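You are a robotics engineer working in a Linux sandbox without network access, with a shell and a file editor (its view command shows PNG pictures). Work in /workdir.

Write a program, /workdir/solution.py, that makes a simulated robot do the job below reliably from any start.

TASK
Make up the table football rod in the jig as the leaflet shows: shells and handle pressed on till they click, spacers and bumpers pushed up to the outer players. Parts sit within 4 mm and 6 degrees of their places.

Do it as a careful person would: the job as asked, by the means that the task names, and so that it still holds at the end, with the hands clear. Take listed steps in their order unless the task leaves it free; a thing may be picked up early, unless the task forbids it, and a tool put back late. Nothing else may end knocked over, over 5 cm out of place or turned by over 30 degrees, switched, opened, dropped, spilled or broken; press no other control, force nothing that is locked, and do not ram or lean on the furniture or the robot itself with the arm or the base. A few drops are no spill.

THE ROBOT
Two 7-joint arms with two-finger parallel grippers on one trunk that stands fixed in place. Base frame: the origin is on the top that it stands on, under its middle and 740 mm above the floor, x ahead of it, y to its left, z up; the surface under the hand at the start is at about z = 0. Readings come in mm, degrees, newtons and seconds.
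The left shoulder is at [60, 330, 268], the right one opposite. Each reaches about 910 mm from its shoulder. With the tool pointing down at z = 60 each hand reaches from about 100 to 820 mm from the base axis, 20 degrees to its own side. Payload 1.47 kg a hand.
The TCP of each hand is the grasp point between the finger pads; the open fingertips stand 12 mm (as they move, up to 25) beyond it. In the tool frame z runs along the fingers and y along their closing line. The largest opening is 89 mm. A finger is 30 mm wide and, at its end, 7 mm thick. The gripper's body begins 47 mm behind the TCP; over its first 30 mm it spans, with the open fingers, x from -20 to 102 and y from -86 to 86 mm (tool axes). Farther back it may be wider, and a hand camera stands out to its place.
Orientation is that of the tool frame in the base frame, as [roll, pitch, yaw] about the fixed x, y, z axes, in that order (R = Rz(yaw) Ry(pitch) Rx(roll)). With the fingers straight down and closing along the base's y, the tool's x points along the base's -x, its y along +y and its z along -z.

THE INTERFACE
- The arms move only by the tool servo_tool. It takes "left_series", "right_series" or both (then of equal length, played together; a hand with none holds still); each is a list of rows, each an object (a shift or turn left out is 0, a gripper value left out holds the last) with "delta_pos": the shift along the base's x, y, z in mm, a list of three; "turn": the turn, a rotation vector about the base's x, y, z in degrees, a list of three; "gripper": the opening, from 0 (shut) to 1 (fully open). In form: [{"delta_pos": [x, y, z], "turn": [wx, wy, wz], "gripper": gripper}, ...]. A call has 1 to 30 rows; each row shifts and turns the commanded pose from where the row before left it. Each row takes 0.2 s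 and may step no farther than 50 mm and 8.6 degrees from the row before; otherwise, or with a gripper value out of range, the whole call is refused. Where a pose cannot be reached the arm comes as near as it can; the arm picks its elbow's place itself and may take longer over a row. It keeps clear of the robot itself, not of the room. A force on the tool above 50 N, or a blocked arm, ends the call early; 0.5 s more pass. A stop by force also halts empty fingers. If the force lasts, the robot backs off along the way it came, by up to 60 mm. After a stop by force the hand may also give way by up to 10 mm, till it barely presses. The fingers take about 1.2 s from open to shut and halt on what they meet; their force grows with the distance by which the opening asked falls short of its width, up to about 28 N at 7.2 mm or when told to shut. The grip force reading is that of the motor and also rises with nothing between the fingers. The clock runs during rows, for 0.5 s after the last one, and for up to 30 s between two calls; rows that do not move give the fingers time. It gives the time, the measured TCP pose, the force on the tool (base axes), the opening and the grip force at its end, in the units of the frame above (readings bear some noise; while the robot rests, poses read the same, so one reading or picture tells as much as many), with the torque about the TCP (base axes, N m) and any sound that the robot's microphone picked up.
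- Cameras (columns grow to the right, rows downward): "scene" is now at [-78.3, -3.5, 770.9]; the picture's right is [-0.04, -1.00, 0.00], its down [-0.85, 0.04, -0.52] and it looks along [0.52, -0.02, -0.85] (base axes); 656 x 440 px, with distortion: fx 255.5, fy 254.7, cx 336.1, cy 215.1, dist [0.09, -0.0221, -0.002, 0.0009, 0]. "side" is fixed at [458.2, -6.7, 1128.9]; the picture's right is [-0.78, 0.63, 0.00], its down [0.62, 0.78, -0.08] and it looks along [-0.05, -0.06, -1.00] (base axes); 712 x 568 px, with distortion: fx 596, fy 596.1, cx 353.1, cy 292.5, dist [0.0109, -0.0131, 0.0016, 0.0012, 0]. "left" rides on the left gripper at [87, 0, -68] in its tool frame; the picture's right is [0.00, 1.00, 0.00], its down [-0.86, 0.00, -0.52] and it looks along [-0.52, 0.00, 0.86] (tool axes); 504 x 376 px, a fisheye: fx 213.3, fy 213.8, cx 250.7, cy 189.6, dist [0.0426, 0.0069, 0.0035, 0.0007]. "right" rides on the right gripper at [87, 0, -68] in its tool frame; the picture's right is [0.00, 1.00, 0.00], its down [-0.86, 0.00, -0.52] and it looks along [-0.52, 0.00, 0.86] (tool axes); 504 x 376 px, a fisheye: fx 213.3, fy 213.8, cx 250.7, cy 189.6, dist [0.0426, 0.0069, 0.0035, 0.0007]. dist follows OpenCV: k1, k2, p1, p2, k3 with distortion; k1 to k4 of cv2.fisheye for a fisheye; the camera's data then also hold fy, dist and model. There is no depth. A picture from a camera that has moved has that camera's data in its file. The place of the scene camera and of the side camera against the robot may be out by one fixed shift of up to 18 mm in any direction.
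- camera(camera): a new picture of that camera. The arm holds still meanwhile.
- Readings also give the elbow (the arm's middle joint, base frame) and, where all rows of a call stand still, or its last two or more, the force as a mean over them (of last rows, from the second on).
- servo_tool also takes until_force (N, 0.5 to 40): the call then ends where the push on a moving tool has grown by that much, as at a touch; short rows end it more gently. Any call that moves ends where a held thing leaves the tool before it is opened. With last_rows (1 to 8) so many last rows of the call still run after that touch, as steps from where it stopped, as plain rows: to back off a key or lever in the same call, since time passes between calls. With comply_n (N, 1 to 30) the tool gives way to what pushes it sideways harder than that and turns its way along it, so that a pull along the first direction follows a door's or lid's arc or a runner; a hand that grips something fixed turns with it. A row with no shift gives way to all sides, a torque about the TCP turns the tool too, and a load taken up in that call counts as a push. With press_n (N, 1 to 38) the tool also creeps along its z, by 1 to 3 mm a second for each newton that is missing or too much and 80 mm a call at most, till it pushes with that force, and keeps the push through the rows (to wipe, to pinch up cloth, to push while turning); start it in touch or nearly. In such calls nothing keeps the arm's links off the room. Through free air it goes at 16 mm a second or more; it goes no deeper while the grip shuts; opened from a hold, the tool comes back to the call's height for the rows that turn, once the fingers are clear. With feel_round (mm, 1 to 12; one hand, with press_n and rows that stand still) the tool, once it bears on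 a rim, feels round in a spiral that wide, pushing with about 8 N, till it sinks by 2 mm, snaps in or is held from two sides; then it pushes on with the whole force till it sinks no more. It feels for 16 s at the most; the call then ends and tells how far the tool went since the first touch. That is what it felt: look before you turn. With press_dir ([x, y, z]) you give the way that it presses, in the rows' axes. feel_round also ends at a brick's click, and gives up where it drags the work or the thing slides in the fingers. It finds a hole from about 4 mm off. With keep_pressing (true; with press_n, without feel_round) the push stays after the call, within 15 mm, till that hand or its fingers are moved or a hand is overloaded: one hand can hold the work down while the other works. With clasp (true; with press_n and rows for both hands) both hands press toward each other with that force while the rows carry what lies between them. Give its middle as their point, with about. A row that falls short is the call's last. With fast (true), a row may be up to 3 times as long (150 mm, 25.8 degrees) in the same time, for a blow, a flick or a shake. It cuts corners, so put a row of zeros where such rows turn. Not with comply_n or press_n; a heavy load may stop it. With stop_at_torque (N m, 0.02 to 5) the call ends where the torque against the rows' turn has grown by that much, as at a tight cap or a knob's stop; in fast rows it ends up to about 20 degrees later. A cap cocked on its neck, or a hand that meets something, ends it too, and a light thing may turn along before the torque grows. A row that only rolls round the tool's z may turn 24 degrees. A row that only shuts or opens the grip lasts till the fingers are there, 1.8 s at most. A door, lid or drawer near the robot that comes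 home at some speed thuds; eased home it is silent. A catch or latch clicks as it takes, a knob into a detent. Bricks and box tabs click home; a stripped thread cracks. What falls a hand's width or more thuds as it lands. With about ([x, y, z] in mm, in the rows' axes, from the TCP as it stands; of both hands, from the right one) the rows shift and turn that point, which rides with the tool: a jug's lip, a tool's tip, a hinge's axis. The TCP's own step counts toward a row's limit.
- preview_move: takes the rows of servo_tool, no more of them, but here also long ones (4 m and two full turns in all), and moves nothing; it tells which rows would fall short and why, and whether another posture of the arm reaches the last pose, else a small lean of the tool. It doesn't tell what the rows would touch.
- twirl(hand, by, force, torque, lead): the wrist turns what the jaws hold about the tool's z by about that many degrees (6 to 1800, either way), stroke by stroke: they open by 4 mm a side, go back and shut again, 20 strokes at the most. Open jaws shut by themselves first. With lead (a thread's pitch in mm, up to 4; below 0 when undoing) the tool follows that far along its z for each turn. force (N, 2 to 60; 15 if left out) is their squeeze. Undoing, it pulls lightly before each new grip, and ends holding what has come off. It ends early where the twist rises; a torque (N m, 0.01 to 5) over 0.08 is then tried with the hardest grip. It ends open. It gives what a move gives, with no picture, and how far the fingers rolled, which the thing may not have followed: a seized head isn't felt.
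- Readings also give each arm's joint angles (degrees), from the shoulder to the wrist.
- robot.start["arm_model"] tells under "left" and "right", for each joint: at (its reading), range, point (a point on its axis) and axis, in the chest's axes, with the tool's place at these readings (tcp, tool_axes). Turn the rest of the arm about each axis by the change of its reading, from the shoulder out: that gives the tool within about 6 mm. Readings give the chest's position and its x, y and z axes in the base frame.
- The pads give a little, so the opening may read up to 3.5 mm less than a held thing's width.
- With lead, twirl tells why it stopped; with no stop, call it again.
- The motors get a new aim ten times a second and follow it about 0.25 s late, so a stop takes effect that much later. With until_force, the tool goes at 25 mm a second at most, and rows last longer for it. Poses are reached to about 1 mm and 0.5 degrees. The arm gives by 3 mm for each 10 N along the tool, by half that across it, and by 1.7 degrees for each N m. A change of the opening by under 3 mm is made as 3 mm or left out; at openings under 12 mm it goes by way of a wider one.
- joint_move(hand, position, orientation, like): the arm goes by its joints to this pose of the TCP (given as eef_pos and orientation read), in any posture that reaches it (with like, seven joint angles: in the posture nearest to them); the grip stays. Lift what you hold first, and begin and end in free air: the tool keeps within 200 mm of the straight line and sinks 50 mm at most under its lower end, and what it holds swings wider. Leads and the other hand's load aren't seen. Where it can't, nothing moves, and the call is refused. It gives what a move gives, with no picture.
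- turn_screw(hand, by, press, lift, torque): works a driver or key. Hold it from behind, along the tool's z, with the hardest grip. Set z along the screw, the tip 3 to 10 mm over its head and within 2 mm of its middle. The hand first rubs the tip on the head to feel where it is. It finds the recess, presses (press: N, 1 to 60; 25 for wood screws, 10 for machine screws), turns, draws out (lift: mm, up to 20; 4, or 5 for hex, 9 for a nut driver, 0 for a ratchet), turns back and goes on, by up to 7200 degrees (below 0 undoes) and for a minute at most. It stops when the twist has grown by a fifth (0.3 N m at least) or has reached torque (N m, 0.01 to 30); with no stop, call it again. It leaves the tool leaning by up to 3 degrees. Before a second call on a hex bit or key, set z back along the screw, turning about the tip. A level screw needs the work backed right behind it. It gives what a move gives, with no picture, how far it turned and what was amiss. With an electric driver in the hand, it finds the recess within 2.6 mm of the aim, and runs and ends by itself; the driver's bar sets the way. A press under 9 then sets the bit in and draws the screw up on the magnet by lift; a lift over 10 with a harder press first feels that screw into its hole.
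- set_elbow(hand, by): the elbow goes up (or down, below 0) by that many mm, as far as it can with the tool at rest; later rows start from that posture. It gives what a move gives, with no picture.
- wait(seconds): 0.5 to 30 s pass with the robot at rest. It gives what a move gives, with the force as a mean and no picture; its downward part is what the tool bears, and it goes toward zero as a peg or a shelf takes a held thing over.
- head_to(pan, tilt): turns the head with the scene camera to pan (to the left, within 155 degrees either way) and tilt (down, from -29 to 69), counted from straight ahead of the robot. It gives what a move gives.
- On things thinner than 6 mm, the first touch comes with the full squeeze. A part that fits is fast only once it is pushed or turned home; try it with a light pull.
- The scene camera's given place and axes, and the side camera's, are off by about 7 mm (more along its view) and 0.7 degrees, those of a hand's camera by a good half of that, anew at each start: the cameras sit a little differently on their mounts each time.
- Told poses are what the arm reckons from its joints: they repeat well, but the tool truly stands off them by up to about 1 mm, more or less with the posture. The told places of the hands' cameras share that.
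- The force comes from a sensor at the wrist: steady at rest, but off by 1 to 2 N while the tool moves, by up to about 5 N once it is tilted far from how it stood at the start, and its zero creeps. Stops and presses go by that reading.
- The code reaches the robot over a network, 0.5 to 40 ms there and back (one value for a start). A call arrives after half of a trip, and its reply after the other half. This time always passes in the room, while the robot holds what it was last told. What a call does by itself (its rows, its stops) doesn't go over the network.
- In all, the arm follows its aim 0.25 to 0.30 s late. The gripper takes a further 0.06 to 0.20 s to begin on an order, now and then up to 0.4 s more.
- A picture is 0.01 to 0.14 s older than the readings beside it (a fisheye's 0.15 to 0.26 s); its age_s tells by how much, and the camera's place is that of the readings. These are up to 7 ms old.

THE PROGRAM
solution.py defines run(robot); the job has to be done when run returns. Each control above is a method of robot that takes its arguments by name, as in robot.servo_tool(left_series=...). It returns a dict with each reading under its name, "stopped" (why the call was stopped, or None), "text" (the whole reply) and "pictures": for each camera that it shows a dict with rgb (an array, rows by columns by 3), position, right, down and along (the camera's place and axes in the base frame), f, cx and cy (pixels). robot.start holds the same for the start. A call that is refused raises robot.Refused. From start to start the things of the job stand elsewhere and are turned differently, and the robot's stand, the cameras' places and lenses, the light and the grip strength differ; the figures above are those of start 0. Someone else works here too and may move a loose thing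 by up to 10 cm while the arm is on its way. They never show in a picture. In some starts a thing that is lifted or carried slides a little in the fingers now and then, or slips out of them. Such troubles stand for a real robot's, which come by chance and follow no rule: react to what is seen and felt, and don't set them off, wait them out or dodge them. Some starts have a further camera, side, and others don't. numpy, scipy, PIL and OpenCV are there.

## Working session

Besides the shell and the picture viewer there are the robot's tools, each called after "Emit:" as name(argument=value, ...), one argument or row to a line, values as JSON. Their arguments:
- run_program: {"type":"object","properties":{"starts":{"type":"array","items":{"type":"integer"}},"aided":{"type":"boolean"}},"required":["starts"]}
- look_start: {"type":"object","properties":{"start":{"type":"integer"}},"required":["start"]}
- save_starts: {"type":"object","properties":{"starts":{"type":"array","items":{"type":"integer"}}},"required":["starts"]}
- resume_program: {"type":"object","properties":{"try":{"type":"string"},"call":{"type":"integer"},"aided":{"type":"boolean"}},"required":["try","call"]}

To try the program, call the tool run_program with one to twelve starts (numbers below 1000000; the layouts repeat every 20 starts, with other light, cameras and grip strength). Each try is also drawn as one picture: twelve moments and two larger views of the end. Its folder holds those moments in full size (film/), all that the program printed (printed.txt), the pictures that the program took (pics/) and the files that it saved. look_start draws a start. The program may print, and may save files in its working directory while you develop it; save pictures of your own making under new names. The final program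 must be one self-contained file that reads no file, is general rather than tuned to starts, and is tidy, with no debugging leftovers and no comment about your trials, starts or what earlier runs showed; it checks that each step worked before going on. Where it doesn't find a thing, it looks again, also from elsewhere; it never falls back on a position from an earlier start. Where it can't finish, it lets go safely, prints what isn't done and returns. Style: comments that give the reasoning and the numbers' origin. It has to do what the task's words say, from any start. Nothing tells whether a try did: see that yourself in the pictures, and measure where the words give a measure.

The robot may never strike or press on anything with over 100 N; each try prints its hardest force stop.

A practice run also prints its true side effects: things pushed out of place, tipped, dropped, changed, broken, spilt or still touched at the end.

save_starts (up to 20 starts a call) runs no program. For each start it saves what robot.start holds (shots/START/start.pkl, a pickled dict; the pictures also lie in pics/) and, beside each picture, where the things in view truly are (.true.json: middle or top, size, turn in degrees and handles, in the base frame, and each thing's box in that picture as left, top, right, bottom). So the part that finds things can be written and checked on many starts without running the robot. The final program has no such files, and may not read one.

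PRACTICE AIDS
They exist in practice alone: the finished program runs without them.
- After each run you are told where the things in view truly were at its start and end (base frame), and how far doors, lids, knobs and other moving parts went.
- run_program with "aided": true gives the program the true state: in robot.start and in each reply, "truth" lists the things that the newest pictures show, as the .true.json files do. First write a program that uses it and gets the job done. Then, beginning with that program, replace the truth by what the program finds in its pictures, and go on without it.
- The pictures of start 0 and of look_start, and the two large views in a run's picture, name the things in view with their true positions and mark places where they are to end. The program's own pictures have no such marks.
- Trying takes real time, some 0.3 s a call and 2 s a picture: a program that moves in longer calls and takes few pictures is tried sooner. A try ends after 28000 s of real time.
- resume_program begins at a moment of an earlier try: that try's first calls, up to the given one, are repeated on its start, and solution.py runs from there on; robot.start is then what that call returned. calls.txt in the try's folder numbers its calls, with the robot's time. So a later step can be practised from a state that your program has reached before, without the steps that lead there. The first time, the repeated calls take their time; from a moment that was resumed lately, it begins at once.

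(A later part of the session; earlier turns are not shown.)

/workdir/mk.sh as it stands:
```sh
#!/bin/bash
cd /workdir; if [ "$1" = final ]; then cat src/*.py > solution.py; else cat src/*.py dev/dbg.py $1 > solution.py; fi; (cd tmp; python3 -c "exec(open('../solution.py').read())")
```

```bash
cd /workdir; head -290 src/f_job.py
```

```text
# -------------------------------------------------------------------------------------- job

class Step:
    """A part and its seat in the jig's frame; run_in is its straight way there."""

    def __init__(self, model, side, seat, run_in=-12 * Z):
        where = {1: "left ", 0: "middle ", -1: "right "}[side] if COUNT[model] > 1 else ""
        self.name = f"the {where}{model.name}"
        self.model, self.side, self.seat, self.run_in = model, side, seat, run_in


def threaded(model, side, y):
    """A sleeve's step: from 10 mm before one end of the rod till its leading face is at y."""
    run = (ROD_SHORT if side > 0 else ROD_LONG) + 10 - y
    seat = ROD_SEAT @ flat(side * (y + LENGTH[model] / 2), 0, 0, 90 + 90 * side)
    return Step(model, side, seat, -side * run * Y)


HANDLE_BORE = 45
# The middle player is closed first, as it then holds the rod by its collars.
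STEPS = (
    [Step(BACK, side, shift([0, 150 * side, NEST_FLOOR])) for side in (-1, 0, 1)]
    + [Step(ROD, 0, ROD_SEAT, -20 * Z)]
    + [Step(FRONT, side, shift([0, 150 * side, NEST_FLOOR + SHELL_THICK])) for side in (0, 1, -1)]
    + [threaded(SPACER, side, PLAYER_SIDE) for side in (1, -1)]
    + [threaded(BUMPER, side, PLAYER_SIDE + LENGTH[SPACER]) for side in (1, -1)]
    + [threaded(HANDLE, -1, ROD_LONG - HANDLE_BORE)])
COVERED_BY = {BACK: FRONT, SPACER: BUMPER}

# Where a part does not go in at once it is tried this far aside; the fits have about 1 mm play.
# The jaws centre a part, so it is tried farther in the first direction, which is along the pads.
SEARCH = sorted((p for p in product(range(-5, 6), range(-2, 3)) if sum(p) % 2 == 0),
                key=lambda p: np.hypot(p[0], 1.4 * p[1]))[:21]

# How far a part's pose may be off (see fit): as it lies, in the jaws, where it can only slide
# toward the fingertips and tip, and in its seat.
LYING = np.array([5, 5, 0.3, 0.3, 0.3, 4])
HELD = {BACK: [2, 0.3, 3, 0.3, 4, 0.5], FRONT: [2, 0.3, 3, 0.3, 4, 0.5],
        SPACER: [0.15, 0.3, 3, 0, 0.5, 0.5], BUMPER: [0.15, 0.3, 3, 0, 0.5, 0.5],
        HANDLE: [0.15, 0.3, 3, 0, 4, 0.5]}
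SEATED = np.array([3, 3, 3, 0.2, 2, 2])
SETBACKS = 20           # the robot gives up after so many


class Job:
    def __init__(self, robot):
        self.arms = [Arm(robot, "left"), Arm(robot, "right")]
        self.bench = Bench()
        self.hints = []         # parts that are unaccounted for, where they were last known to be
        self.short = {}         # by step: how far a sleeve on the rod may still be from its seat
        self.snapped = set()
        self.checked = set()

    # Getting about

    def travel(self, arm, goal):
        if not near(arm.pose, goal, 20, 10):
            arm.move(*self.bench.route(arm, goal)[:-1], step=35 if arm.load else 45)
            arm.raise_elbow()
        if not near(arm.pose, goal, 1.5, 1):
            arm.move(goal)

    def other(self, arm):
        return self.arms[arm.side > 0]

    def lower_first(self):
        return sorted(self.arms, key=lambda arm: arm.pose[2, 3])

    def park(self, arm):
        """High up and off to the arm's own side, as far as the top reaches."""
        x, y = 400, arm.shoulder[1]
        if self.bench.jig is not None:
            x, y, _ = carry(self.bench.jig, [250, 510 * arm.side, 0])
        self.travel(arm, tool_pose([x, arm.side * np.clip(arm.side * y, 330, 620), 330], 0))

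    def use(self, arm):
        self.park(self.other(arm))
        return arm

    def hover(self, arm, tool, height=28):
        arm.stance = tool
        self.travel(arm, shift(height * upward(tool)) @ tool)

    def descend(self, arm, tool):
        """From hovering, come down by feel."""
        up = upward(tool)
        if not near(arm.aim, shift(28 * up) @ tool, 0.3, 0.3):
            arm.move(shift(28 * up) @ tool)
        if arm.feel(place(tool) - place(arm.aim), 8, 4) and not near(arm.pose, tool, 2.5, 2):
            raise Trouble(f"the {arm.name} hand met something on its way down")

    def withdraw(self, arm):
        arm.load = None
        if arm.grips_something():
            arm.grip(arm.opening + JAW_ROOM)
        arm.move(shift(35 * upward(arm.aim)) @ arm.aim, step=12)
        arm.stance = None

    def feasible(self, plans, run_in=0 * X):
        """The first of the plans whose poses the robot itself says it can reach, or None.

        How near it lets a hand come to a column depends on how wide the jaws then stand.
        """
        verdicts = {}

        def reachable(arm, hold, pose, way):
            key, tool = (arm, id(hold), id(pose)), pose @ hold.tool
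            if key not in verdicts:
                self.use(arm).grip(hold.width + hold.room)
                poses = arm.route(shift(-way) @ tool, TRAVEL_HEIGHT, 0)[-2::-3][::-1]
                verdicts[key] = arm.reaches(poses + [
                    shift(-share * way - 1.5 * X) @ tool for share in (1, 0.75, 0.5, 0.25)] + [
                    shift(-hold.short * unit(way) - 1.5 * X) @ tool])
            return verdicts[key]

        for plan in plans:
            stages = [(plan.source, 0 * X), (plan.target, run_in)]
            if len(verdicts) < 60 and all(reachable(plan.arm, plan.hold, pose, way)
                                          for pose, way in stages if pose is not None):
                self.use(plan.arm).grip(plan.hold.width + plan.hold.room)
                return plan
        return None

    # Looking

    def look_from(self, arm, poses):
        self.use(arm)
        views = []
        for pose in poses:
            self.hover(arm, pose, 0)
            arm.grip(FULLY_OPEN)
            views.append(arm.look())
        arm.stance = None
        return views

    def sweep(self, x, asides):
        """For each arm, views from above the leaflet's height, so far to its side of the middle."""
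        middle = 0 if self.bench.jig is None else carry(self.bench.jig, TOP[0].middle)[1]
        return {arm: self.look_from(arm, [
            tool_pose([x, middle + arm.side * y, 280], -90 * arm.side, 15 if y < 400 else 5)
            for y in asides]) for arm in self.lower_first()}

    def close_views(self, pose, count):
        return self.look_from(*self.bench.viewpoints(self.lower_first(), place(pose), count))

    def find_jig(self, x):
        """Draw the hands in and find the jig from above.

        Nearer to the robot than x = 380, an elbow would swing out sideways.
        """
        self.bench.jig = None
        for arm in sorted(self.arms, key=lambda arm: -arm.side * arm.pose[1, 3]):
            arm.move(shift([400, 280 * arm.side, 300] - place(arm.aim)) @ arm.aim)
            arm.raise_elbow()
        first = self.sweep(x, (250, 30))
        found = Survey(sum(first.values(), [])).find(JIG, 0, range(-24, 25, 3), 1)
        if not found or found[0][1] < LIKE_ENOUGH:
            raise Trouble("the jig is not to be seen")
        self.bench.jig = found[0][0]
        return first

    def set_up(self, x):
        """Find the jig, calibrate each camera on its screws, and find what is laid out."""
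        first = self.find_jig(x)
        wide = self.sweep(x, (0, 250, 500))
        self.bench.find_fixtures(sum(wide.values(), []))
        for arm in self.lower_first():
            middle = bearing(place(self.bench.jig) - arm.shoulder) / 2
            # Twists tell the camera's offset from the jig's, heights tell its tilt from both.
            close = self.look_from(arm, [
                tool_pose(carry(self.bench.jig, [x - 380, y, z]), middle + twist, pitch)
                for twist, y, z, pitch in ((-75, 0, 150, 0), (-75, -40, 80, 0), (0, 0, 190, -15),
                                           (0, 0, 100, 0), (75, 40, 80, 0), (75, 0, 150, 0))])
            arm.mount, arm.jig = calibrate(first[arm] + wide[arm] + close, self.bench.jig)
            self.bench.jig = arm.jig
        for part, score in self.bench.sightings(sum(wide.values(), [])):
            # From afar it can't be told which way round the handle lies.
            if score > LIKE_ENOUGH and self.bench.missing(part.model):
                (self.hints if part.model is HANDLE else self.bench.loose).append(part)

    def study(self, hint):
        """Look closely at where a missing part may be."""
        kinds = [hint.model] + [m for m in SHELLS if hint.model in SHELLS and m is not hint.model]
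        kinds = [model for model in kinds if self.bench.missing(model)]
        spot = shift(MARKS[HANDLE].at if hint.model is HANDLE else 0 * X)
        views = self.close_views(hint.pose @ spot, 3) if kinds else []
        for model in kinds if views else []:
            pose = make_out(model, hint.pose, views, self.bench.things())
            if pose is not None:
                self.bench.loose.append(Thing(model, pose if model in SHELLS else levelled(pose)))
                return

    def find_missing(self):
        """Look where missing parts last were, then all over, then all over from elsewhere."""
        while self.hints:
            self.study(self.hints.pop())
        for x, asides in ((400, (0, 250, 500)), (330, (0, 130)), (520, (120, 380))):
            if any(map(self.bench.missing, COUNT)):
                for hint, score in self.bench.sightings(sum(self.sweep(x, asides).values(), [])):
                    if score > 0.52:
                        self.study(hint)
        for model in filter(self.bench.missing, COUNT):
            raise Trouble(f"a {model.name} is not to be found")

    def locate(self, part, view):
        """Where exactly a part lies, if it still is about where it was seen."""
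        model, pose = part
        yaw = 0.1 if model in RINGS or model is ROD else 1
        doubt = (np.reshape(LYING * [1, 1, 1, 1, 1, yaw], (2, 3)) @ pose[:3, :3] ** 2).ravel()
        plausible = True
        if pose[2, 2] > 0.95:
            pose, score = polish(partial(likeness, model, [view]), pose, doubt * [0.8, 0.8, 0, 0, 0, 0.7])
            plausible = score > 0.6 and (model not in SHELLS or shell_kind(pose, [view]) is model)
        pose, share = fit(model, pose, [view], doubt)
        if not plausible or share < 0.3 or (model in MARKS and marked(MARKS[model], pose, [view]) < -0.25):
            self.lose(part)
            raise Trouble(f"a {model.name} does not lie where it did")
        return pose

    def lose(self, part):
        self.bench.forget(part)
        self.hints.append(part)

    def see_load(self, arm):
        """Allow for a slide in the jaws, where it is more than the camera's own error."""
        model, held = arm.load
        if model in HELD:
            pose, share = fit(model, arm.pose @ held, [arm.look()], HELD[model], (12, 8, 5, 3, 3))
            seen = inv(arm.pose) @ pose
            if share > 0.55 and not near(seen, held, 1.2 if model in SHELLS else 2.5, 2):
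                arm.load = Thing(model, seen)
            if model in SHELLS and (share < 0.4 or not near(seen, held, 12, 15)):
                raise Trouble(f"the {model.name} has slid too far in the jaws")

    def inspect(self, step):
        """A placed part's pose in the frame of its seat, seen from two sides; None if it is gone."""
        views = self.close_views(self.bench.placed[step].pose, 2)
        if not views:
            raise Trouble(f"no camera can get near {step.name}")
        seat = self.lower_first()[0].jig @ step.seat
        doubt = SEATED * (1 if step.model in SHELLS else [1, 1, 1, 0, 0.1, 0.1])
        pose, share = fit(step.model, seat, views, doubt, (10, 6, 3, 3))
        return inv(seat) @ pose if share > 0.4 else None

    # Taking and putting down

    def seize(self, arm, part, hold):
        arm.grip(0)
        if not hold.width - 5.5 < arm.opening < hold.width + 4.5:       # the pads give by 3.5 mm
            raise Trouble(f"the jaws shut to {arm.opening} mm, not on the {part.model.name}")
        # The jaws centre it.
        off = carry(inv(arm.pose), place(part.pose @ hold.tool))[1]
        arm.load = Thing(part.model, shift(-off * Y) @ inv(arm.pose) @ part.pose)

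    def take(self, plan):
        arm, hold = plan.arm, plan.hold
        self.hover(arm, plan.source @ hold.tool, 40)
        pose = self.locate(plan.part, arm.look()) @ inv(plan.part.pose) @ plan.source
        part = Thing(plan.part.model, pose)
        self.lose(plan.part)            # from the first touch until it is safe in the jaws
        self.descend(arm, pose @ hold.tool)
        self.seize(arm, part, hold)
        self.hints.pop()
        arm.source = pose
        way = way_out(arm, part, hold, self.bench.things())
        if way is not None and way.any():
            arm.move(shift(1.5 * Z) @ arm.aim)
            if arm.feel(way, 6, 4):
                raise Trouble(f"the {part.model.name} is caught under the rod")
        arm.move(shift(35 * Z) @ arm.aim, step=9)

    def set_down(self, arm, spot):
        self.hover(arm, shift(25 * Z) @ spot @ inv(arm.load.pose), 0)
        arm.feel(-30 * Z, 6 if arm.load.model is ROD else 4)
        model = arm.load.model
        self.bench.loose.append(Thing(model, spot if model in SHELLS else levelled(spot)))
        self.withdraw(arm)

    def move_aside(self, part, seat):
        """Put a shell where it can be taken by the hold that its seat needs."""
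        spots = self.bench.spots(self.arms, part, seat)
        for _ in range(8):
            plans = self.bench.plans(self.arms, part, list(islice(spots, 8)), -20 * Z, False)
            plan = self.feasible(plans, -20 * Z)
            if plan:
                self.take(plan)
                self.set_down(plan.arm, plan.target)
                return True
        return False
```

```bash
cd /workdir; tail -n +291 src/f_job.py
```

```text
    def turn_over(self, part, seat):
        """Pass an overturned shell from hand to hand, and put it down the right way up."""
        plan = self.feasible(sorted(self.bench.pickups(self.arms, part, OVERTURNED),
                                    key=lambda plan: plan.cost))
        if not plan:
            raise Trouble(f"no hand can get at an overturned {part.model.name}")
        giver, taker = plan.arm, self.other(plan.arm)
        meeting, hold = self.bench.meeting(plan, taker)
        spot = next((spot for spot in self.bench.spots(self.arms, part, seat)
                     if stance_cost(taker, spot, hold, self.bench.things(but=part)) < 20), None)
        if spot is None:
            raise Trouble("there is no free place to put a shell down")
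        self.take(plan)
        self.travel(giver, meeting @ plan.hold.tool)
        self.see_load(giver)
        part = Thing(part.model, giver.pose @ giver.load.pose)
        tool = part.pose @ hold.tool
        taker.grip(hold.width + JAW_ROOM)
        try:
            self.travel(taker, tool @ shift(-140 * Z))
            taker.move(tool @ shift(-25 * Z))
            taker.feel(25 * tool[:3, 2], 5, 3)
            self.seize(taker, part, hold)
            taker.source, giver.load = spot, None
        finally:
            for arm in self.arms:
                if not arm.load:
                    arm.grip(arm.opening + JAW_ROOM)
                    arm.move(arm.aim @ shift(-140 * Z))
                    self.park(arm)
        self.set_down(taker, spot)

    def let_go(self):
        """After a setback: put back what a hand still holds, and bring the hands up clear."""
        for arm in self.lower_first():
            arm.play([{}] * 4)
            if arm.load and not arm.grips_something():
                fallen = arm.pose @ arm.load.pose
                fallen[2, 3] = min(fallen[2, 3], ROD_SEAT[2, 3])
                self.hints.append(Thing(arm.load.model, fallen))
                arm.load = None
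            elif arm.stance is not None:
                arm.shunned.append(arm.stance)
            arm.stance = None
            if arm.load:
                self.set_down(arm, arm.source)
            elif arm.pose[2, 3] < TRAVEL_HEIGHT - 10:
                self.withdraw(arm)

    # Fitting the parts

    def lay(self, arm, step, target, run_in):
        """Lower a shell or the rod till it touches; on a wall or a pin it lands 5 mm too high."""
        for dx, dy in SEARCH[:13]:
            goal = target @ shift([dx, dy, 0]) @ inv(arm.load.pose)
            arm.move(shift((goal[2, 3] - run_in[2] - arm.aim[2, 3]) * Z) @ arm.aim, shift(-run_in) @ goal)
            arm.feel(run_in - 4 * Z, 6 if step.model is ROD else 3.5, 1.2)
            if arm.pose[2, 3] < goal[2, 3] + 3.3:
                return
        raise Trouble(f"{step.name} does not drop into its seat")

    def thread(self, arm, step, target, run_in):
        """Get a sleeve 12 mm over the rod's end."""
        start = shift(-run_in) @ target
        self.descend(arm, start @ inv(arm.load.pose))
        for dz, dy in SEARCH:
            before = start @ shift([0, dy, -dz]) @ inv(arm.load.pose)
            arm.move(before)
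            try:
                if not arm.feel(22 * unit(run_in), 5, 1.5):
                    return
            except Trouble:
                arm.move(before)
                raise
        arm.move(before)
        raise Trouble(f"{step.name} does not go over the rod's end")

    def unplaced(self, model):
        return [step for step in STEPS if step.model is model and step not in self.bench.placed]

    def prepare(self, step):
        """Make one move that a step needs beforehand, if there is any; returns whether it did."""
        model = FRONT if step.model is ROD else step.model
        for part in self.bench.loose:
            if part.model is model and model in SHELLS and part.pose[2, 2] < 0.7:
                self.turn_over(part, self.bench.jig @ self.unplaced(model)[0].seat)
                return True
        if step.model is not ROD:
            return False
        # Front shells that the seated rod would put out of reach are moved first.
        ahead = copy(self.bench)
        ahead.loose = [part for part in ahead.loose if part.model is not ROD]
        ahead.loose.append(Thing(ROD, ahead.jig @ step.seat))
        return any((not plans or plans[0].cost > DETOUR) and self.move_aside(part, ahead.jig @ later.seat)
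                   for later, part, plans in ahead.allot(self.arms, self.unplaced(FRONT)))

    def bring(self, step):
        """Fetch a part and lay it on its seat or slide it onto the rod, or prepare for that."""
        model, jig = step.model, self.bench.jig
        run_in = jig[:3, :3] @ step.run_in
        if self.prepare(step):
            return
        _, part, plans = self.bench.allot(self.arms, self.unplaced(model))[0]
        plan = self.feasible(plans, run_in)
        if model in SHELLS and (not plan or plan.cost > DETOUR):
            if self.move_aside(part, jig @ step.seat):
                return
            plan = self.feasible(plans, run_in)
        if not plan:
            self.lose(part)
            raise Trouble(f"no hand can bring {step.name} to its place")

        arm, target = plan.arm, plan.arm.jig @ inv(jig) @ plan.target
        self.take(plan)
        start = shift(-run_in) @ target @ inv(arm.load.pose)
        self.hover(arm, start, 28 if model in SLEEVES else 18)
        self.see_load(arm)
        snaps = arm.snaps
        (self.thread if model in SLEEVES else self.lay)(arm, step, target, run_in)
        self.bench.placed[step] = Thing(model, jig @ step.seat)
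        home, arm.load = target @ inv(arm.load.pose), None
        try:
            if model in SLEEVES:
                ahead = (place(home) - place(arm.aim)) @ unit(run_in) - plan.hold.short
                arm.feel(ahead * unit(run_in), 8, 3)
        finally:
            self.short[step] = (place(home) - place(arm.pose)) @ unit(run_in)
            if arm.snaps > snaps:
                self.snapped.add(step)
        self.withdraw(arm)

    def unplace(self, step, offset, why):
        """A part that is not in its place after all counts as missing again."""
        if step not in self.snapped:
            model, seat = self.bench.placed.pop(step)
            self.hints.append(Thing(model, seat if offset is None else seat @ offset))
        raise Trouble(f"{step.name} {why}")

    def stand_by(self, step, way):
        """Bring a hand to a placed part, less a way; returns the arm and its pose at the part."""
        plan = self.feasible(self.bench.pushes(self.arms, self.bench.placed[step], way), way)
        if not plan:
            raise Trouble(f"no hand can get at {step.name}")
        tool = plan.arm.jig @ inv(self.bench.jig) @ plan.target @ plan.hold.tool
        self.hover(plan.arm, shift(-way) @ tool)
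        self.descend(plan.arm, shift(-way) @ tool)
        return plan.arm, tool

    def push(self, step):
        """Push a placed part lightly, and hard only if it then stands just before its snap."""
        along = self.bench.jig[:3, :3] @ unit(step.run_in)
        back = max(0, self.short[step]) + 6
        arm, tool = self.stand_by(step, back * along)
        snaps = arm.snaps
        try:
            touched = arm.feel((back + 6) * along, 4 if step.model is FRONT else 6, 1.2)
            self.short[step] = short = (place(tool) - place(arm.pose)) @ along
            in_place = touched and short < (3 if step.model is FRONT else np.inf)
            if in_place and step.model not in RINGS and step not in self.snapped and arm.snaps == snaps:
                arm.press(along)
        finally:
            if arm.snaps > snaps:
                self.snapped.add(step)
            arm.move(shift(-4 * along) @ arm.aim)
        self.withdraw(arm)
        if not in_place:
            self.unplace(step, None, "is not felt where it belongs")
        if short > 2.5 if step.model in RINGS else step not in self.snapped:
            arm.shunned.append(tool)
            raise Trouble(f"{step.name} has not gone home")

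    def centre_rod(self, step):
        """Its collars leave it 2.5 mm of play each way, which pressing the handle on uses up."""
        for _ in range(3):
            offset = self.inspect(step)
            if offset is None or not near(offset, np.eye(4), 10, 6):
                self.unplace(step, offset, "does not lie in the grooves")
            if abs(offset[0, 3]) < 1.3 and near(offset, np.eye(4), 2.5, 6):
                return
            way = -self.bench.placed[step].pose[:3, :3] @ place(offset)
            arm, _ = self.stand_by(step, way)
            arm.grip(0)
            arm.feel(way * [0, 1, 0], 10, 1)
            self.withdraw(arm)
        raise Trouble("the rod does not stay centred")

    def finish(self, step):
        """Get a placed part home, or make sure that it still is."""
        if step.model is ROD:
            self.centre_rod(step)
        elif step.model in SHELLS:
            offset = self.inspect(step)
            seated = offset is not None and near(offset, shift(0.5 * Z), 2.5, 3.5)
            if not seated and step not in self.snapped:
                self.unplace(step, offset, "does not lie in its seat")
            if step.model is FRONT and not (seated and step in self.snapped):
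                self.push(step)
        elif step not in self.snapped:
            self.push(step)

    def assemble(self):
        """Go through the leaflet's steps, then once more to see that all has stayed in place."""
        self.checked.clear()
        for step in 2 * STEPS:
            for _ in range(8):
                if step not in self.bench.placed:
                    self.bring(step)
            if step not in self.bench.placed:
                raise Trouble(f"{step.name} can't be got into a hold that fits its seat")
            if not any((s.model, s.side) == (COVERED_BY.get(step.model), step.side)
                       for s in self.bench.placed):
                self.finish(step)
            self.checked.add(step)

    def work(self):
        ready = False
        for setback in range(SETBACKS):
            try:
                self.let_go()
                if not ready:
                    self.set_up(400 + 25 * (setback % 3))
                    ready = True
                self.find_missing()
                return self.assemble()
            except Trouble as trouble:
                print(f"Setback: {trouble}.")

    def leave(self):
        for _ in range(3):
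            try:
                self.let_go()
                for arm in self.lower_first():
                    self.park(arm)
                return
            except Trouble as trouble:
                print(f"Setback: {trouble}.")


def run(robot):
    job = Job(robot)
    job.work()
    job.leave()
    left = [step.name for step in STEPS if step not in job.checked]
    print("Not done, or not made sure of: " + ", ".join(left) + "." if left else "The rod is made up.")
```

```bash
cd /workdir; cat dev/dbg.py; cat dev/ed.py; cat dev/s1.py; ls dev; nproc
```

```text
# ---- practice only: logging
import pickle as _pk, time as _t, sys as _sys
np.set_printoptions(precision=1,suppress=True,linewidth=200)
_n=[0]; _log=open('log.txt','w'); _calls=[0]; _clock=[0]; _truth=[[]]
def _p(*a): _print('c%d %.0fs'%(_calls[0],_clock[0]),*a,file=_log,flush=True)
def _d(a,b):
    r=inv(a)@b; return np.r_[place(r),Rotation.from_matrix(r[:3,:3]).as_rotvec(degrees=True)]
_KEY={BACK:'back',FRONT:'front',ROD:'steel',BATTEN:'batten',REST:'rest',LEAFLET:'leaf',SPACER:'spacer',BUMPER:'bumper',HANDLE:'handle'}
def _e(m,p):
    c=carry(p,{ROD:[-32.5,0,0],LEAFLET:[96.5,0,133],BACK:[0,0,9.5],FRONT:[0,0,7.2],BATTEN:[0,0,6],REST:[0,0,16]}.get(m,[0,0,0]))
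    T=[x for x in _truth[0] if _KEY.get(m,'shell') in x['name']]
    if not T: return ''
    x=min(T,key=lambda x:norm(x['centre']-c)); a=wrap(2*(bearing(p[:3,0])-x['yaw']-(0 if m in SLEEVES else 90)))/2
    return 'err %s %.1f tilt %s'%(c-x['centre'],a,x['tilt'])
def _l(self):
    r=self.call('camera',camera=self.name)
    d=dict(pic=r['pictures'][self.name],pose=self.pose,opening=self.opening,mount=self.mount.copy(),truth=r.get('truth'),hand=self.name,joints=self.joints,clock=self.reply['clock'],jig=self.jig,load=self.load and (self.load.model.name,self.load.pose.copy()),call=_calls[0])
    _pk.dump(d,open('v_%03d.pkl'%_n[0],'wb')); _n[0]+=1
    v=View(d['pic'],self.pose,self.opening,self.mount); v.n=_n[0]-1
    return v
Arm.look=_l
_fit=fit; _fits=[]
def fit(model,pose,views,doubt,*a,**k):
    r=_fit(model,pose,views,doubt,*a,**k); who=_sys._getframe(1).f_code.co_name
    if who=='make_out': return r
    _p('   fit',who,model.name,[v.n for v in views],_d(pose,r[0]),'share %.2f pres %.2f'%(r[1],presence(Thing(model,r[0]),views)),_e(model,r[0]))
    _fits.append((who,model.name,pose,[v.n for v in views],r[0],r[1])); _pk.dump(_fits,open('fits.pkl','wb'))
    return r
_mo=make_out; _mos=[]
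def make_out(model,guess,views,known):
    _mos.append((model.name,guess,[v.n for v in views],[(m.name,p) for m,p in known])); _pk.dump(_mos,open('studies.pkl','wb'))
    r=_mo(model,guess,views,known)
    _p('  STUDY',model.name,[v.n for v in views],place(guess),'->',*(['None',_e(model,guess)] if r is None else [place(r),'up',r[2,:3].round(2),_e(model,r)]))
    return r
_feel=Arm.feel
def _f(self,way,force,*a,**k):
    p=place(self.aim).copy(); r=_feel(self,way,force,*a,**k); who=_sys._getframe(1).f_code.co_name
    if r or who!='descend': _p('   feel',who,self.name[0],np.array(way),'->',r,'went',place(self.pose)-p,'at',place(self.pose),'F',self.force,'g',self.opening)
    return r
Arm.feel=_f
_sg=Bench.sightings
def _s(self,views):
    o=[]
    for t,s in _sg(self,views):
        o.append('%s%s/%.0f:%.2f'%(t.model.name[:2],place(t.pose)[:2].round(),bearing(t.pose[:3,0]),s)); yield t,s
    _p('  seen',*[m.name[:3] for m in self.fixtures],*o)
Bench.sightings=_s
_take=Job.take
def _tw(A): return 'tw %.0f/%.0f'%(lean_and_twist(A)[1],angle(A[:3,2],-Z))
def _tk(self,p,*a,**k):
    _p(' TAKE',p.arm.name,p.part.model.name,'cost %.0f'%p.cost,'w',p.hold.width,place(p.source),_tw(p.source@p.hold.tool),*([] if p.target is None else ['->',place(p.target),_tw(p.target@p.hold.tool)]))
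    return _take(self,p,*a,**k)
Job.take=_tk
_push=Job.push
def _pu(self,step):
    try: _push(self,step)
    finally: _p(' PUSH',step.name,'short %.1f'%self.short[step],'snapped',step in self.snapped,_tw(self.lower_first()[0].pose),'seat-truth',_e(step.model,self.bench.jig@step.seat))
Job.push=_pu
class _R:
    def __init__(s,r): s._r=r
    def __getattr__(s,n):
        f=getattr(s._r,n)
        if n in('start','Refused'): return f
        def g(**k):
            r=f(**k); _calls[0]+=1; _clock[0]=r.get('clock',_clock[0]); _truth[0]=r.get('truth') or _truth[0]
            x=[l[:230] for l in r['text'].split('\n') if not l.startswith(('clock','left_','right_','chest','head ','left joints','right joints','every row','stops so far')) and 'as was asked' not in l]
            if x and n!='camera': _p('      !',n,*x,*([k['press_n']] if 'press_n' in k else []))
            if r.get('stopped') and 'left the tool' in r['stopped']: _p('      openings',r['left_opening'],r['right_opening'])
            return r
        return g
_run=run; _print=print
def print(*a,**k):
    _print(*[str(x)[:70] for x in a],**k); _p('PRINT',*a)
def run(robot):
    t=_t.time()
    try: _run(_R(robot))
    except Exception as e:
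        import traceback; _p(traceback.format_exc()); print('CRASH',e)
    _p('END real %.0f cpu %.0f'%(_t.time()-t,_t.process_time()))
def sub(f,a,b):
    f='/workdir/src/'+f; s=open(f).read(); assert s.count(a)==1,(f,a,s.count(a)); open(f,'w').write(s.replace(a,b))
def between(f,a,b,new):
    "replace from the start of a up to (not including) b; b None = to the end"
    f='/workdir/src/'+f; s=open(f).read(); assert s.count(a)==1,(f,a,s.count(a)); i=s.index(a); j=len(s) if b is None else s.index(b,i+1); open(f,'w').write(s[:i]+new+s[j:])
# replay the studies of runs against the truth:  s1.py 'glob' [all]
from lib import *
from ds import KEY,CEN
MM={m.name:m for m in (BACK,FRONT,ROD,SPACER,BUMPER,HANDLE,STAND,JIG,WALLS,LEAFLET,BATTEN,REST)}
def studies(pat):
    for r in sorted(glob.glob('../runs/'+pat)):
        if not os.path.exists(r+'/studies.pkl'): continue
        for name,guess,vs,known in pickle.load(open(r+'/studies.pkl','rb')):
            yield r[8:],MM[name],guess,vs,[Thing(MM[n],p) for n,p in known]
def views(r,vs): return [loadv(f'../runs/{r}/v_{n:03d}.pkl') for n in vs]
def judge(m,p,guess,V):
    c=carry(guess if p is None else p,CEN.get(m,[0,0,0])); T=[x for v in V for x in v.d['truth'] if KEY[m] in x['name']]
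    if not T: return p is None,'no truth'
    x=min(T,key=lambda x:norm(x['centre']-c)); t='true %s t%d'%(np.array(x['centre']),x['tilt'])
    if p is None: return False,'NONE, %.0f from guess '%norm((x['centre']-c)[:2])+t
    tilt=angle(p[:3,2],Z) if m in SHELLS else angle(p[:3,0],Z); dt=abs(tilt-x['tilt'])
    if m not in SHELLS: dt=min(dt,abs(180-tilt-x['tilt']))
    return norm(c-x['centre'])<2.5 and dt<7,'err %s dtilt %.0f '%((c-x['centre']).round(1),dt)+t
if __name__=='__main__':
    n=g=0
    for r,m,guess,vs,known in studies(sys.argv[1]):
        V=views(r,vs); t=time.time(); ok,s=judge(m,make_out(m,guess,V,known),guess,V); n+=1; g+=ok
        if not ok or len(sys.argv)>2: print(r,m.name,vs[0],s)
    print(g,'of',n,'good; %.1f s each'%(time.time()-t))
base.py
base2.py
c1.py
c2.py
c3.py
c4.py
c5.py
cam.py
dbg.py
ds.py
e1.py
e2.py
e3.py
e4.py
e5.py
e6.py
e7.py
e8.py
e9.py
ed.py
k1.py
k2.py
k3.py
lib.py
m1.py
m2.py
m3.py
mont.py
o1.py
o2.py
o3.py
o4.py
p1.py
p2.py
s1.py
t1.py
t2.py
t3.py
t4.py
t5.py
t6.py
t7.py
t8.py
t9.py
tr.py
vw.py
2
```

```bash
cd /workdir; cat dev/e9.py; ls runs | tail -12; cat runs/020*/printed.txt | cut -c1-330 | head -50
```

```text
def run(robot):
    L,R=Arm(robot,'left'),Arm(robot,'right'); B=Bench()
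    def dev(a): return np.array(a.reply[a.name+'_elbow'])-a.posture(a.pose).elbow
    def st(t,a): _p(t,'%.1f'%a.reply['clock'],place(a.pose),np.array(a.joints),'elb',dev(a))
    def up(a):
        a.note(robot.set_elbow(hand=a.name,by=200)); st('  up',a); _p([l[:150] for l in a.reply['text'].split('\n') if not l.startswith(('clock','left_','right_','chest','head ','left joints','right joints'))]); a.aim=a.pose
    for a in (R,L):
        a.move(shift([330,280*a.side,300]-place(a.aim))@a.aim); st('home',a); up(a); a.raise_elbow(); st('re',a)
        a.move(*B.route(a,tool_pose([360,400*a.side,290],0))); st('park',a)
    for g in ([260,90,120],[219,-240,88],[400,-500,100],[250,-90,100]):
        R.move(*B.route(R,tool_pose(g,0))); st('go',R); up(R)
    cmd=place(R.pose).copy(); R0=R.pose.copy()
    for d,n in [((0,0,-10),2),((0,0,0),2),((0,0,-2),1),((0,0,-2),1),((0,0,-2),1),((0,0,-2),1),((0,0,2),1),((0,0,2),1),((0,0,-2),1),((0,0,-2),1),((0,0,2),1),((0,0,2),1)]+[((0,.3,0),1)]*6+[((0,-.3,0),1)]*6+[((.3,0,0),1)]*5+[((0,0,20),2),((0,0,-20),2)]*3:
        R.note(robot.servo_tool(right_series=[{'delta_pos':(np.array(d)/n).tolist()}]*n)); cmd+=d
        _p(d,place(R.pose)-cmd,turn_between(R0,R.pose),np.array(R.joints))
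015_start9
016_start9
017_start9
018_start15
019_start15
020_start2
021_start20
021_start24
021_start26
021_start35
021_start36
021_start37
0 649.0 [ 208.6 -367.4   51.9] [-0.4 -0.6  0.1] od[205. -75.  38.]/0/t90 bum[ 205. -363.   39.]/180/t90
touch 652.6 [ 210.  -346.1   50.1] [ 0.  -0.3  0.3] od[205. -70.  38.]/0/t90 bum[ 207. -341.   37.]/180/t90
round 665.1 [ 209.8 -289.    49.8] [ 0.  -0.4  0.5] od[205. -70.  38.]/0/t90 bum[ 206. -284.   37.]/180/t90
['stopped', 'text', 'clock', 'chest position', 'chest axes', 'truth', 'pictures'] None
touch 671.5 [ 207.8 -355.7   47.5] [-0.3 -1.3  0.2] od[205. -70.  38.]/0/t90 bum[ 204. -351.   35.]/180/t90
round 687.3 [ 205.8 -308.2   50.3] [-0.1 -0.5  0.1] od[205. -70.  38.]/0/t90 bum[ 203. -304.   37.]/-179/t90 the right tool went since the first touch: [-1.9, 47.2, 1.7]
touch 693.0 [ 205.2 -355.5   53.2] [-0.3 -0.7  0.3] od[205. -70.  38.]/0/t90 bum[ 202. -351.   40.]/-179/t90
round 705.4 [ 205.7 -310.8   50.3] [ 0.3 -0.2  0.7] od[205. -70.  38.]/0/t90 bum[ 203. -306.   37.]/-179/t89 the right tool went since the first touch: [0.2, 44.4, -3.4]
touch 711.0 [ 210.5 -355.6   52.1] [-0.6 -1.   0. ] od[205. -70.  38.]/0/t90 bum[ 207. -351.   39.]/-177/t89
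round 723.3 [ 208.5 -308.1   50.9] [-0.1 -0.7 -0.2] od[205. -70.  38.]/0/t90 bum[ 205. -304.   38.]/-174/t88 the right tool went since the first touch: [-2.5, 47.4, -1.3]
touch 728.9 [ 205.8 -355.4   49.5] [-0.5 -1.6  0.3] od[206. -70.  38.]/0/t90 bum[ 203. -351.   37.]/-175/t88
round 738.5 [ 207.  -311.7   50.5] [-0.7 -0.4  1.2] od[205. -70.  38.]/0/t90 bum[ 204. -307.   37.]/-175/t88 the right tool went since the first touch: [0.9, 43.6, 0.9]
end 741.3 [ 206.5 -360.5   50.1] [-0.2 -0.4  0.5] od[205. -71.  38.]/0/t90 bum[ 203. -356.   37.]/-175/t88
```

```bash
cd /workdir; ./mk.sh; cd dev; cat lib.py; timeout 550 python3 s1.py '021_*' | cut -c1-150 | tail -25
```

```text
import glob,pickle,json,os,time,sys
exec(''.join(open(f).read() for f in sorted(glob.glob('/workdir/src/*.py'))))
np.set_printoptions(precision=2,suppress=True,linewidth=200)
def save(n,im): cv2.imwrite('/workdir/tmp/'+n+'.png',np.ascontiguousarray(im[...,::-1]))
def loadv(f,mount=None):
    d=pickle.load(open(f,'rb')); v=View(d['pic'],d['pose'],d['opening'],d['mount'] if mount is None else mount); v.d=d; return v
def draw(v,model,pose,im=None,f=3,reach=3):
    if im is None: im=cv2.resize((255*np.clip(v.tone/1.6,0,1)).astype(np.uint8),None,fx=f,fy=f,interpolation=cv2.INTER_CUBIC)
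    P,uv,n,w=find_edges(model,pose,v,reach)
    for a,b,ww in zip(v.project(carry(pose,P)),uv,w):
        a=tuple(np.int32((a+.5)*f)); b=tuple(np.int32((b+.5)*f))
        if ww>.3: cv2.line(im,a,b,(255,255,0))
        cv2.circle(im,a,1,(0,255,0) if ww>.3 else (255,0,255),-1)
    return im
def crop(v,im,pose,w=420,h=420,f=3):
    c=v.project(place(pose))*f; return cv2.getRectSubPix(im,(w,h),(float(c[0]),float(c[1])))
def tile(I,n):
    while len(I)%n: I.append(I[0]*0)
    return np.vstack([np.hstack(I[i:i+n]) for i in range(0,len(I),n)])
def loadp(f,hand,mount):
    d=pickle.load(open(f,'rb')); s=d['state']
    P=shift(s[hand+'_eef_pos']); P[:3,:3]=Rotation.from_euler('xyz',s[hand+'_orientation'],degrees=True).as_matrix()
    v=View(d['pictures'][hand],P,s[hand+'_opening'],np.array(mount,float)); v.d=d; return v
def pic(v): return np.ascontiguousarray((255*np.clip(v.tone/1.6,0,1)).astype(np.uint8))
021_start26 back shell 69 err [  51.3 -169.6  -29.3] dtilt 178 true [ 240. -140.   34.] t0
021_start36 back shell 286 err [0.2 0.5 8.5] dtilt 175 true [ 140. -190.   34.] t0
55 of 57 good; 2.5 s each
```

```bash
cd /workdir; cat dev/vw.py; grep -n "STUDY" runs/021_start26/log.txt | head -12 | cut -c1-200; grep -n "STUDY" runs/021_start36/log.txt | tail -5 | cut -c1-200
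```

```text
# vw.py run:n ... -> tmp/v.png
from lib import *
I=[]
for a in sys.argv[1:]:
    r,n=a.split(':'); v=loadv(f'../runs/{r}/v_{int(n):03d}.pkl'); im=np.ascontiguousarray(v.d['pic']['rgb']); cv2.putText(im,a,(5,14),0,.45,(255,255,0)); I.append(im)
save('v',tile(I,min(3,len(I))))
2:c78 132s   STUDY handle [22, 23, 24] [479.4 -50.9  26.5] -> [480.5 -50.   26.2] up [-0. -0.  1.] err [ 0.5  1.  -0.8] 0.3 tilt 89
11:c119 205s   STUDY back shell [30, 31, 32] [189.6 269.4   0. ] -> [229.7 237.8  16.1] up [-0.   0.1 -1. ] err [-0.9  1.1 -3.4] 0.0 tilt 0
23:c172 307s   STUDY back shell [38, 39, 40] [497.7 339.3  34.3] -> [496.7 339.2  13.7] up [-0.  -0.1 -1. ] err [ 1.1 -0.1 -5.8] -0.4 tilt 0
88:c371 658s   STUDY back shell [57, 58, 59] [ 241.  -139.3   25.4] -> None err [0.9 0.1 0.9] 0.3 tilt 0
89:c394 702s   STUDY back shell [66, 67, 68] [ 228.7 -139.4    0. ] -> None err [-11.3   0.6 -24.5] -0.1 tilt 0
90:c401 717s   STUDY back shell [69, 70, 71] [ 290.6 -295.9    0. ] -> [ 291.2 -309.9   14.1] up [-0.  0. -1.] err [  51.3 -169.7  -29.4] 16.4 tilt 0
147:c826 1564s   STUDY rod [231, 232, 233] [271.9 -78.2  30. ] -> [271.3 -76.7  28.9] up [-0.  0.  1.] err [ 0.  -0.2 -0.8] 0.1 tilt 90
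150:c853 1613s   STUDY back shell [240, 241, 242] [116.9 112.8   0. ] -> [140.6 110.9  42.9] up [-0.   0.2 -1. ] err [ 0.5 -0.7 -0.5] -0.2 tilt 180
178:c980 1853s   STUDY front shell [257, 258, 259] [ 392.2 -551.6   35.8] -> [ 393.2 -552.5    0. ] up [0. 0. 1.] err [ 0.1 -0.6  0.2] 0.2 tilt 0
208:c1129 2127s   STUDY front shell [281, 282, 283] [ 140.4 -189.5   38.9] -> [ 140.4 -189.2   37.9] up [0.  0.1 1. ] err [ 0.3  0.2 -0.9] -0.1 tilt 1
211:c1142 2144s   STUDY back shell [286, 287, 288] [ 141.1 -189.6   36.8] -> [ 140.  -190.3   51.7] up [ 0.  -0.1 -1. ] err [0.2 0.6 8.2] -0.7 tilt 0
```

```bash
cd /workdir/dev; python3 vw.py 021_start26:69 021_start26:70 021_start26:71 021_start36:286 021_start36:287 021_start36:288
```

```text
(no output)
```

View /workdir/tmp/v.png

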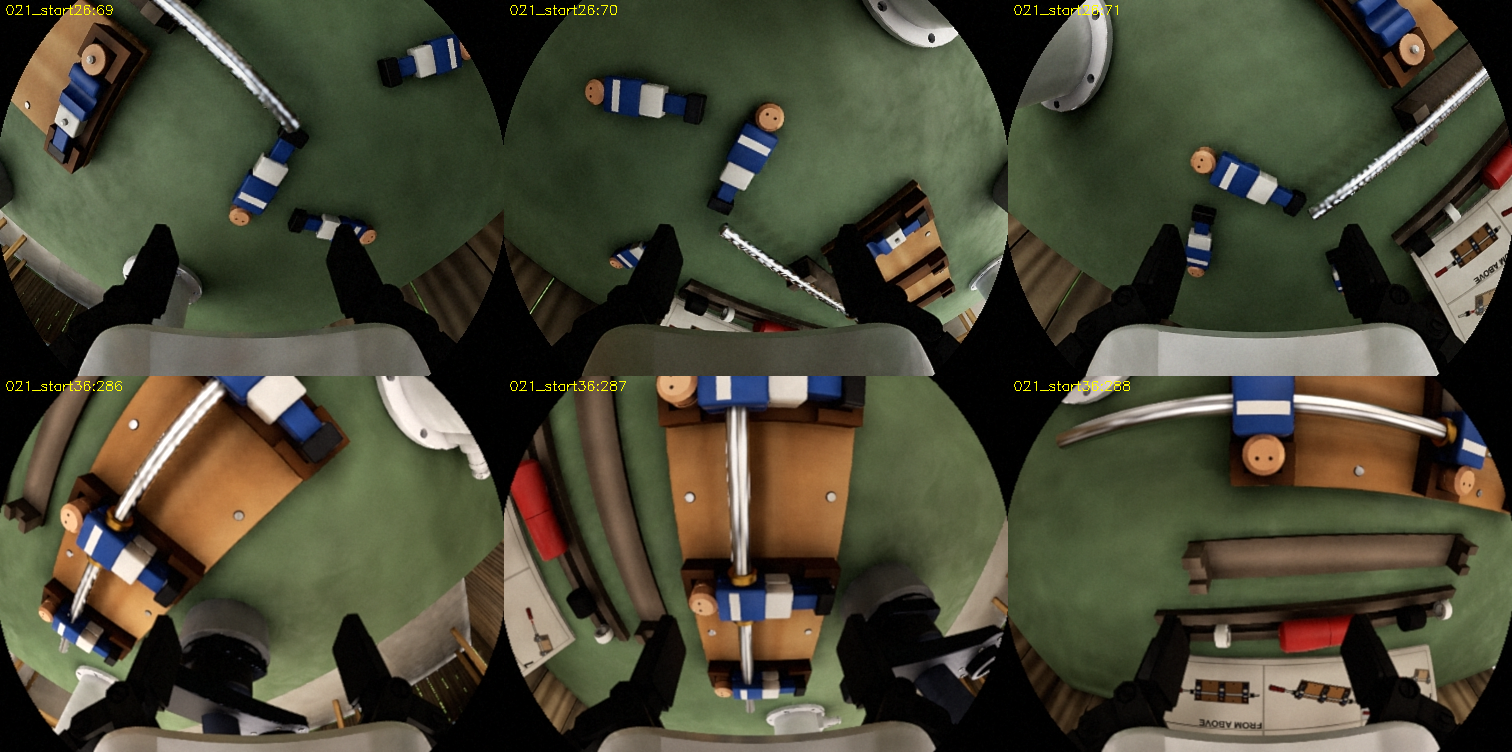

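```bash
cd /workdir; ls runs/020_start2 | head; tail -12 runs/020_start2/calls.txt | cut -c1-260; grep -ln feel_round dev/*.py; grep -n feel_round dev/*.py | cut -c1-300; cat dev/t9.py
```

```text
calls.txt
film
film.png
pics
printed.txt
solution.py
383 691.2 s servo_tool
384 693.0 s servo_tool
385 705.4 s servo_tool
386 708.3 s servo_tool
387 709.3 s servo_tool
388 711.0 s servo_tool
389 723.3 s servo_tool
390 726.3 s servo_tool
391 727.2 s servo_tool
392 728.9 s servo_tool
393 738.5 s servo_tool
394 741.3 s servo_tool
# offline planner test on the true layouts
from lib import *
JIGS={0:(240,-90),1:(190,-90),2:(190,-40),3:(240,10),4:(240,-90),5:(190,-90),6:(240,10),7:(240,-90),8:(190,-90),9:(240,-140),10:(190,-90),11:(240,-90),12:(240,10),13:(240,10),14:(240,10),15:(140,-40),16:(140,-40),17:(240,210),18:(240,-140),19:(240,10)}
def thing(t):
    n=t['name']; x,y,z=t['centre']; a=t['yaw']
    if 'back' in n: return Thing(BACK,flat(x,y,0,a+90))
    if 'front' in n: return Thing(FRONT,flat(x,y,0,a+90))
    if 'steel' in n: return Thing(ROD,flat(x,y,30,a+90)@shift(32.5*X))
    if 'spacer' in n: return Thing(SPACER,flat(x,y,22.5,a))
    if 'bumper' in n: return Thing(BUMPER,flat(x,y,25,a))
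    if 'handle' in n: return Thing(HANDLE,flat(x,y,27,a+180))
    if 'batten' in n: return Thing(BATTEN,flat(x,y,0,a+90))
    if 'rest' in n: return Thing(REST,flat(x,y,0,a+90))
    return Thing(LEAFLET,flat(x,y,0,a+90)@shift(-96.5*X))
def mk(n):
    a=Arm.__new__(Arm); a.name=n; a.side=1 if n=='left' else -1; a.shoulder=np.array([60,330*a.side,268.]); a.shunned=[]; a.pose=tool_pose([400,300*a.side,300],0); return a
def bench(s):
    T={}
    for f in glob.glob(f'../shots/{s}/pics/*.true.json'):
        for t in json.load(open(f))['things']: T[(t['name'],tuple(t['centre']))]=thing(t)
    B=Bench(); B.jig=flat(*JIGS[s],0,0); B.loose=[t for t in T.values() if t.model in HOLDS]; B.fixtures={t.model:t for t in T.values() if t.model not in HOLDS}
    return B
arms=[mk('left'),mk('right')]
def d(p,B):
    a,b=p.source@p.hold.tool,p.target@p.hold.tool; w=way_out(p.arm,Thing(p.part.model,p.source),p.hold,B.things(p.part))
    return '%s%s:%.0f(%.0f/%.0f>%.0f/%.0f)%s'%(p.arm.name[0].upper(),p.part.model.name[:2],p.cost,lean_and_twist(a)[1],angle(a[:3,2],-Z),lean_and_twist(b)[1],angle(b[:3,2],-Z),'S%.0f'%norm(w) if w.any() else '')
if __name__=='__main__':
  for s in map(int,sys.argv[1:]):
    B=bench(s); t=time.time(); o=[]
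    def stage(part,seat):
        sp=B.spots(arms,part,seat)
        for _ in range(8):
            Q=B.plans(arms,part,list(islice(sp,8)),-25*Z,False)
            if Q:
                o.append('STAGE['+d(Q[0],B)+str(place(Q[0].target)[:2].round())+']'); B.loose=[x for x in B.loose if x is not part]+[Thing(part.model,Q[0].target)]; return True
    i=0
    while i<len(STEPS) and len(o)<20:
        st=STEPS[i]; und=lambda m:[x for x in STEPS[i:] if x.model is m]
        if st.model is ROD:
            A=copy(B); A.loose=[x for x in A.loose if x.model is not ROD]+[Thing(ROD,B.jig@st.seat)]
            if any((not P or P[0].cost>DETOUR) and stage(part,B.jig@l.seat) for l,part,P in A.allot(arms,und(FRONT))): continue
        _,part,P=B.allot(arms,und(st.model))[0]
        if st.model in SHELLS and (not P or P[0].cost>DETOUR) and stage(part,B.jig@st.seat): continue
        if not P: o.append('FAIL '+st.name); break
        o.append(d(P[0],B)); B.loose=[x for x in B.loose if x is not part]; B.placed[st]=Thing(st.model,B.jig@st.seat); i+=1
        if st.model in PUSHES:
            Q=B.pushes(arms,B.placed[st],unit(st.run_in)*(P[0].hold.short+6)*(st.model is not ROD))
            if Q: b=Q[0].target@Q[0].hold.tool; o[-1]+='p%s%.0f/%.0f/%.0f'%(Q[0].arm.name[0].upper(),Q[0].cost,lean_and_twist(b)[1],angle(b[:3,2],-Z))
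            else: o[-1]+='NOPUSH'
        if st.model not in SLEEVES and not B.viewpoints(arms,place(B.placed[st].pose),2)[1]: o[-1]+='NOVIEW'
    print(s,round(time.time()-t),*o,flush=True)
```

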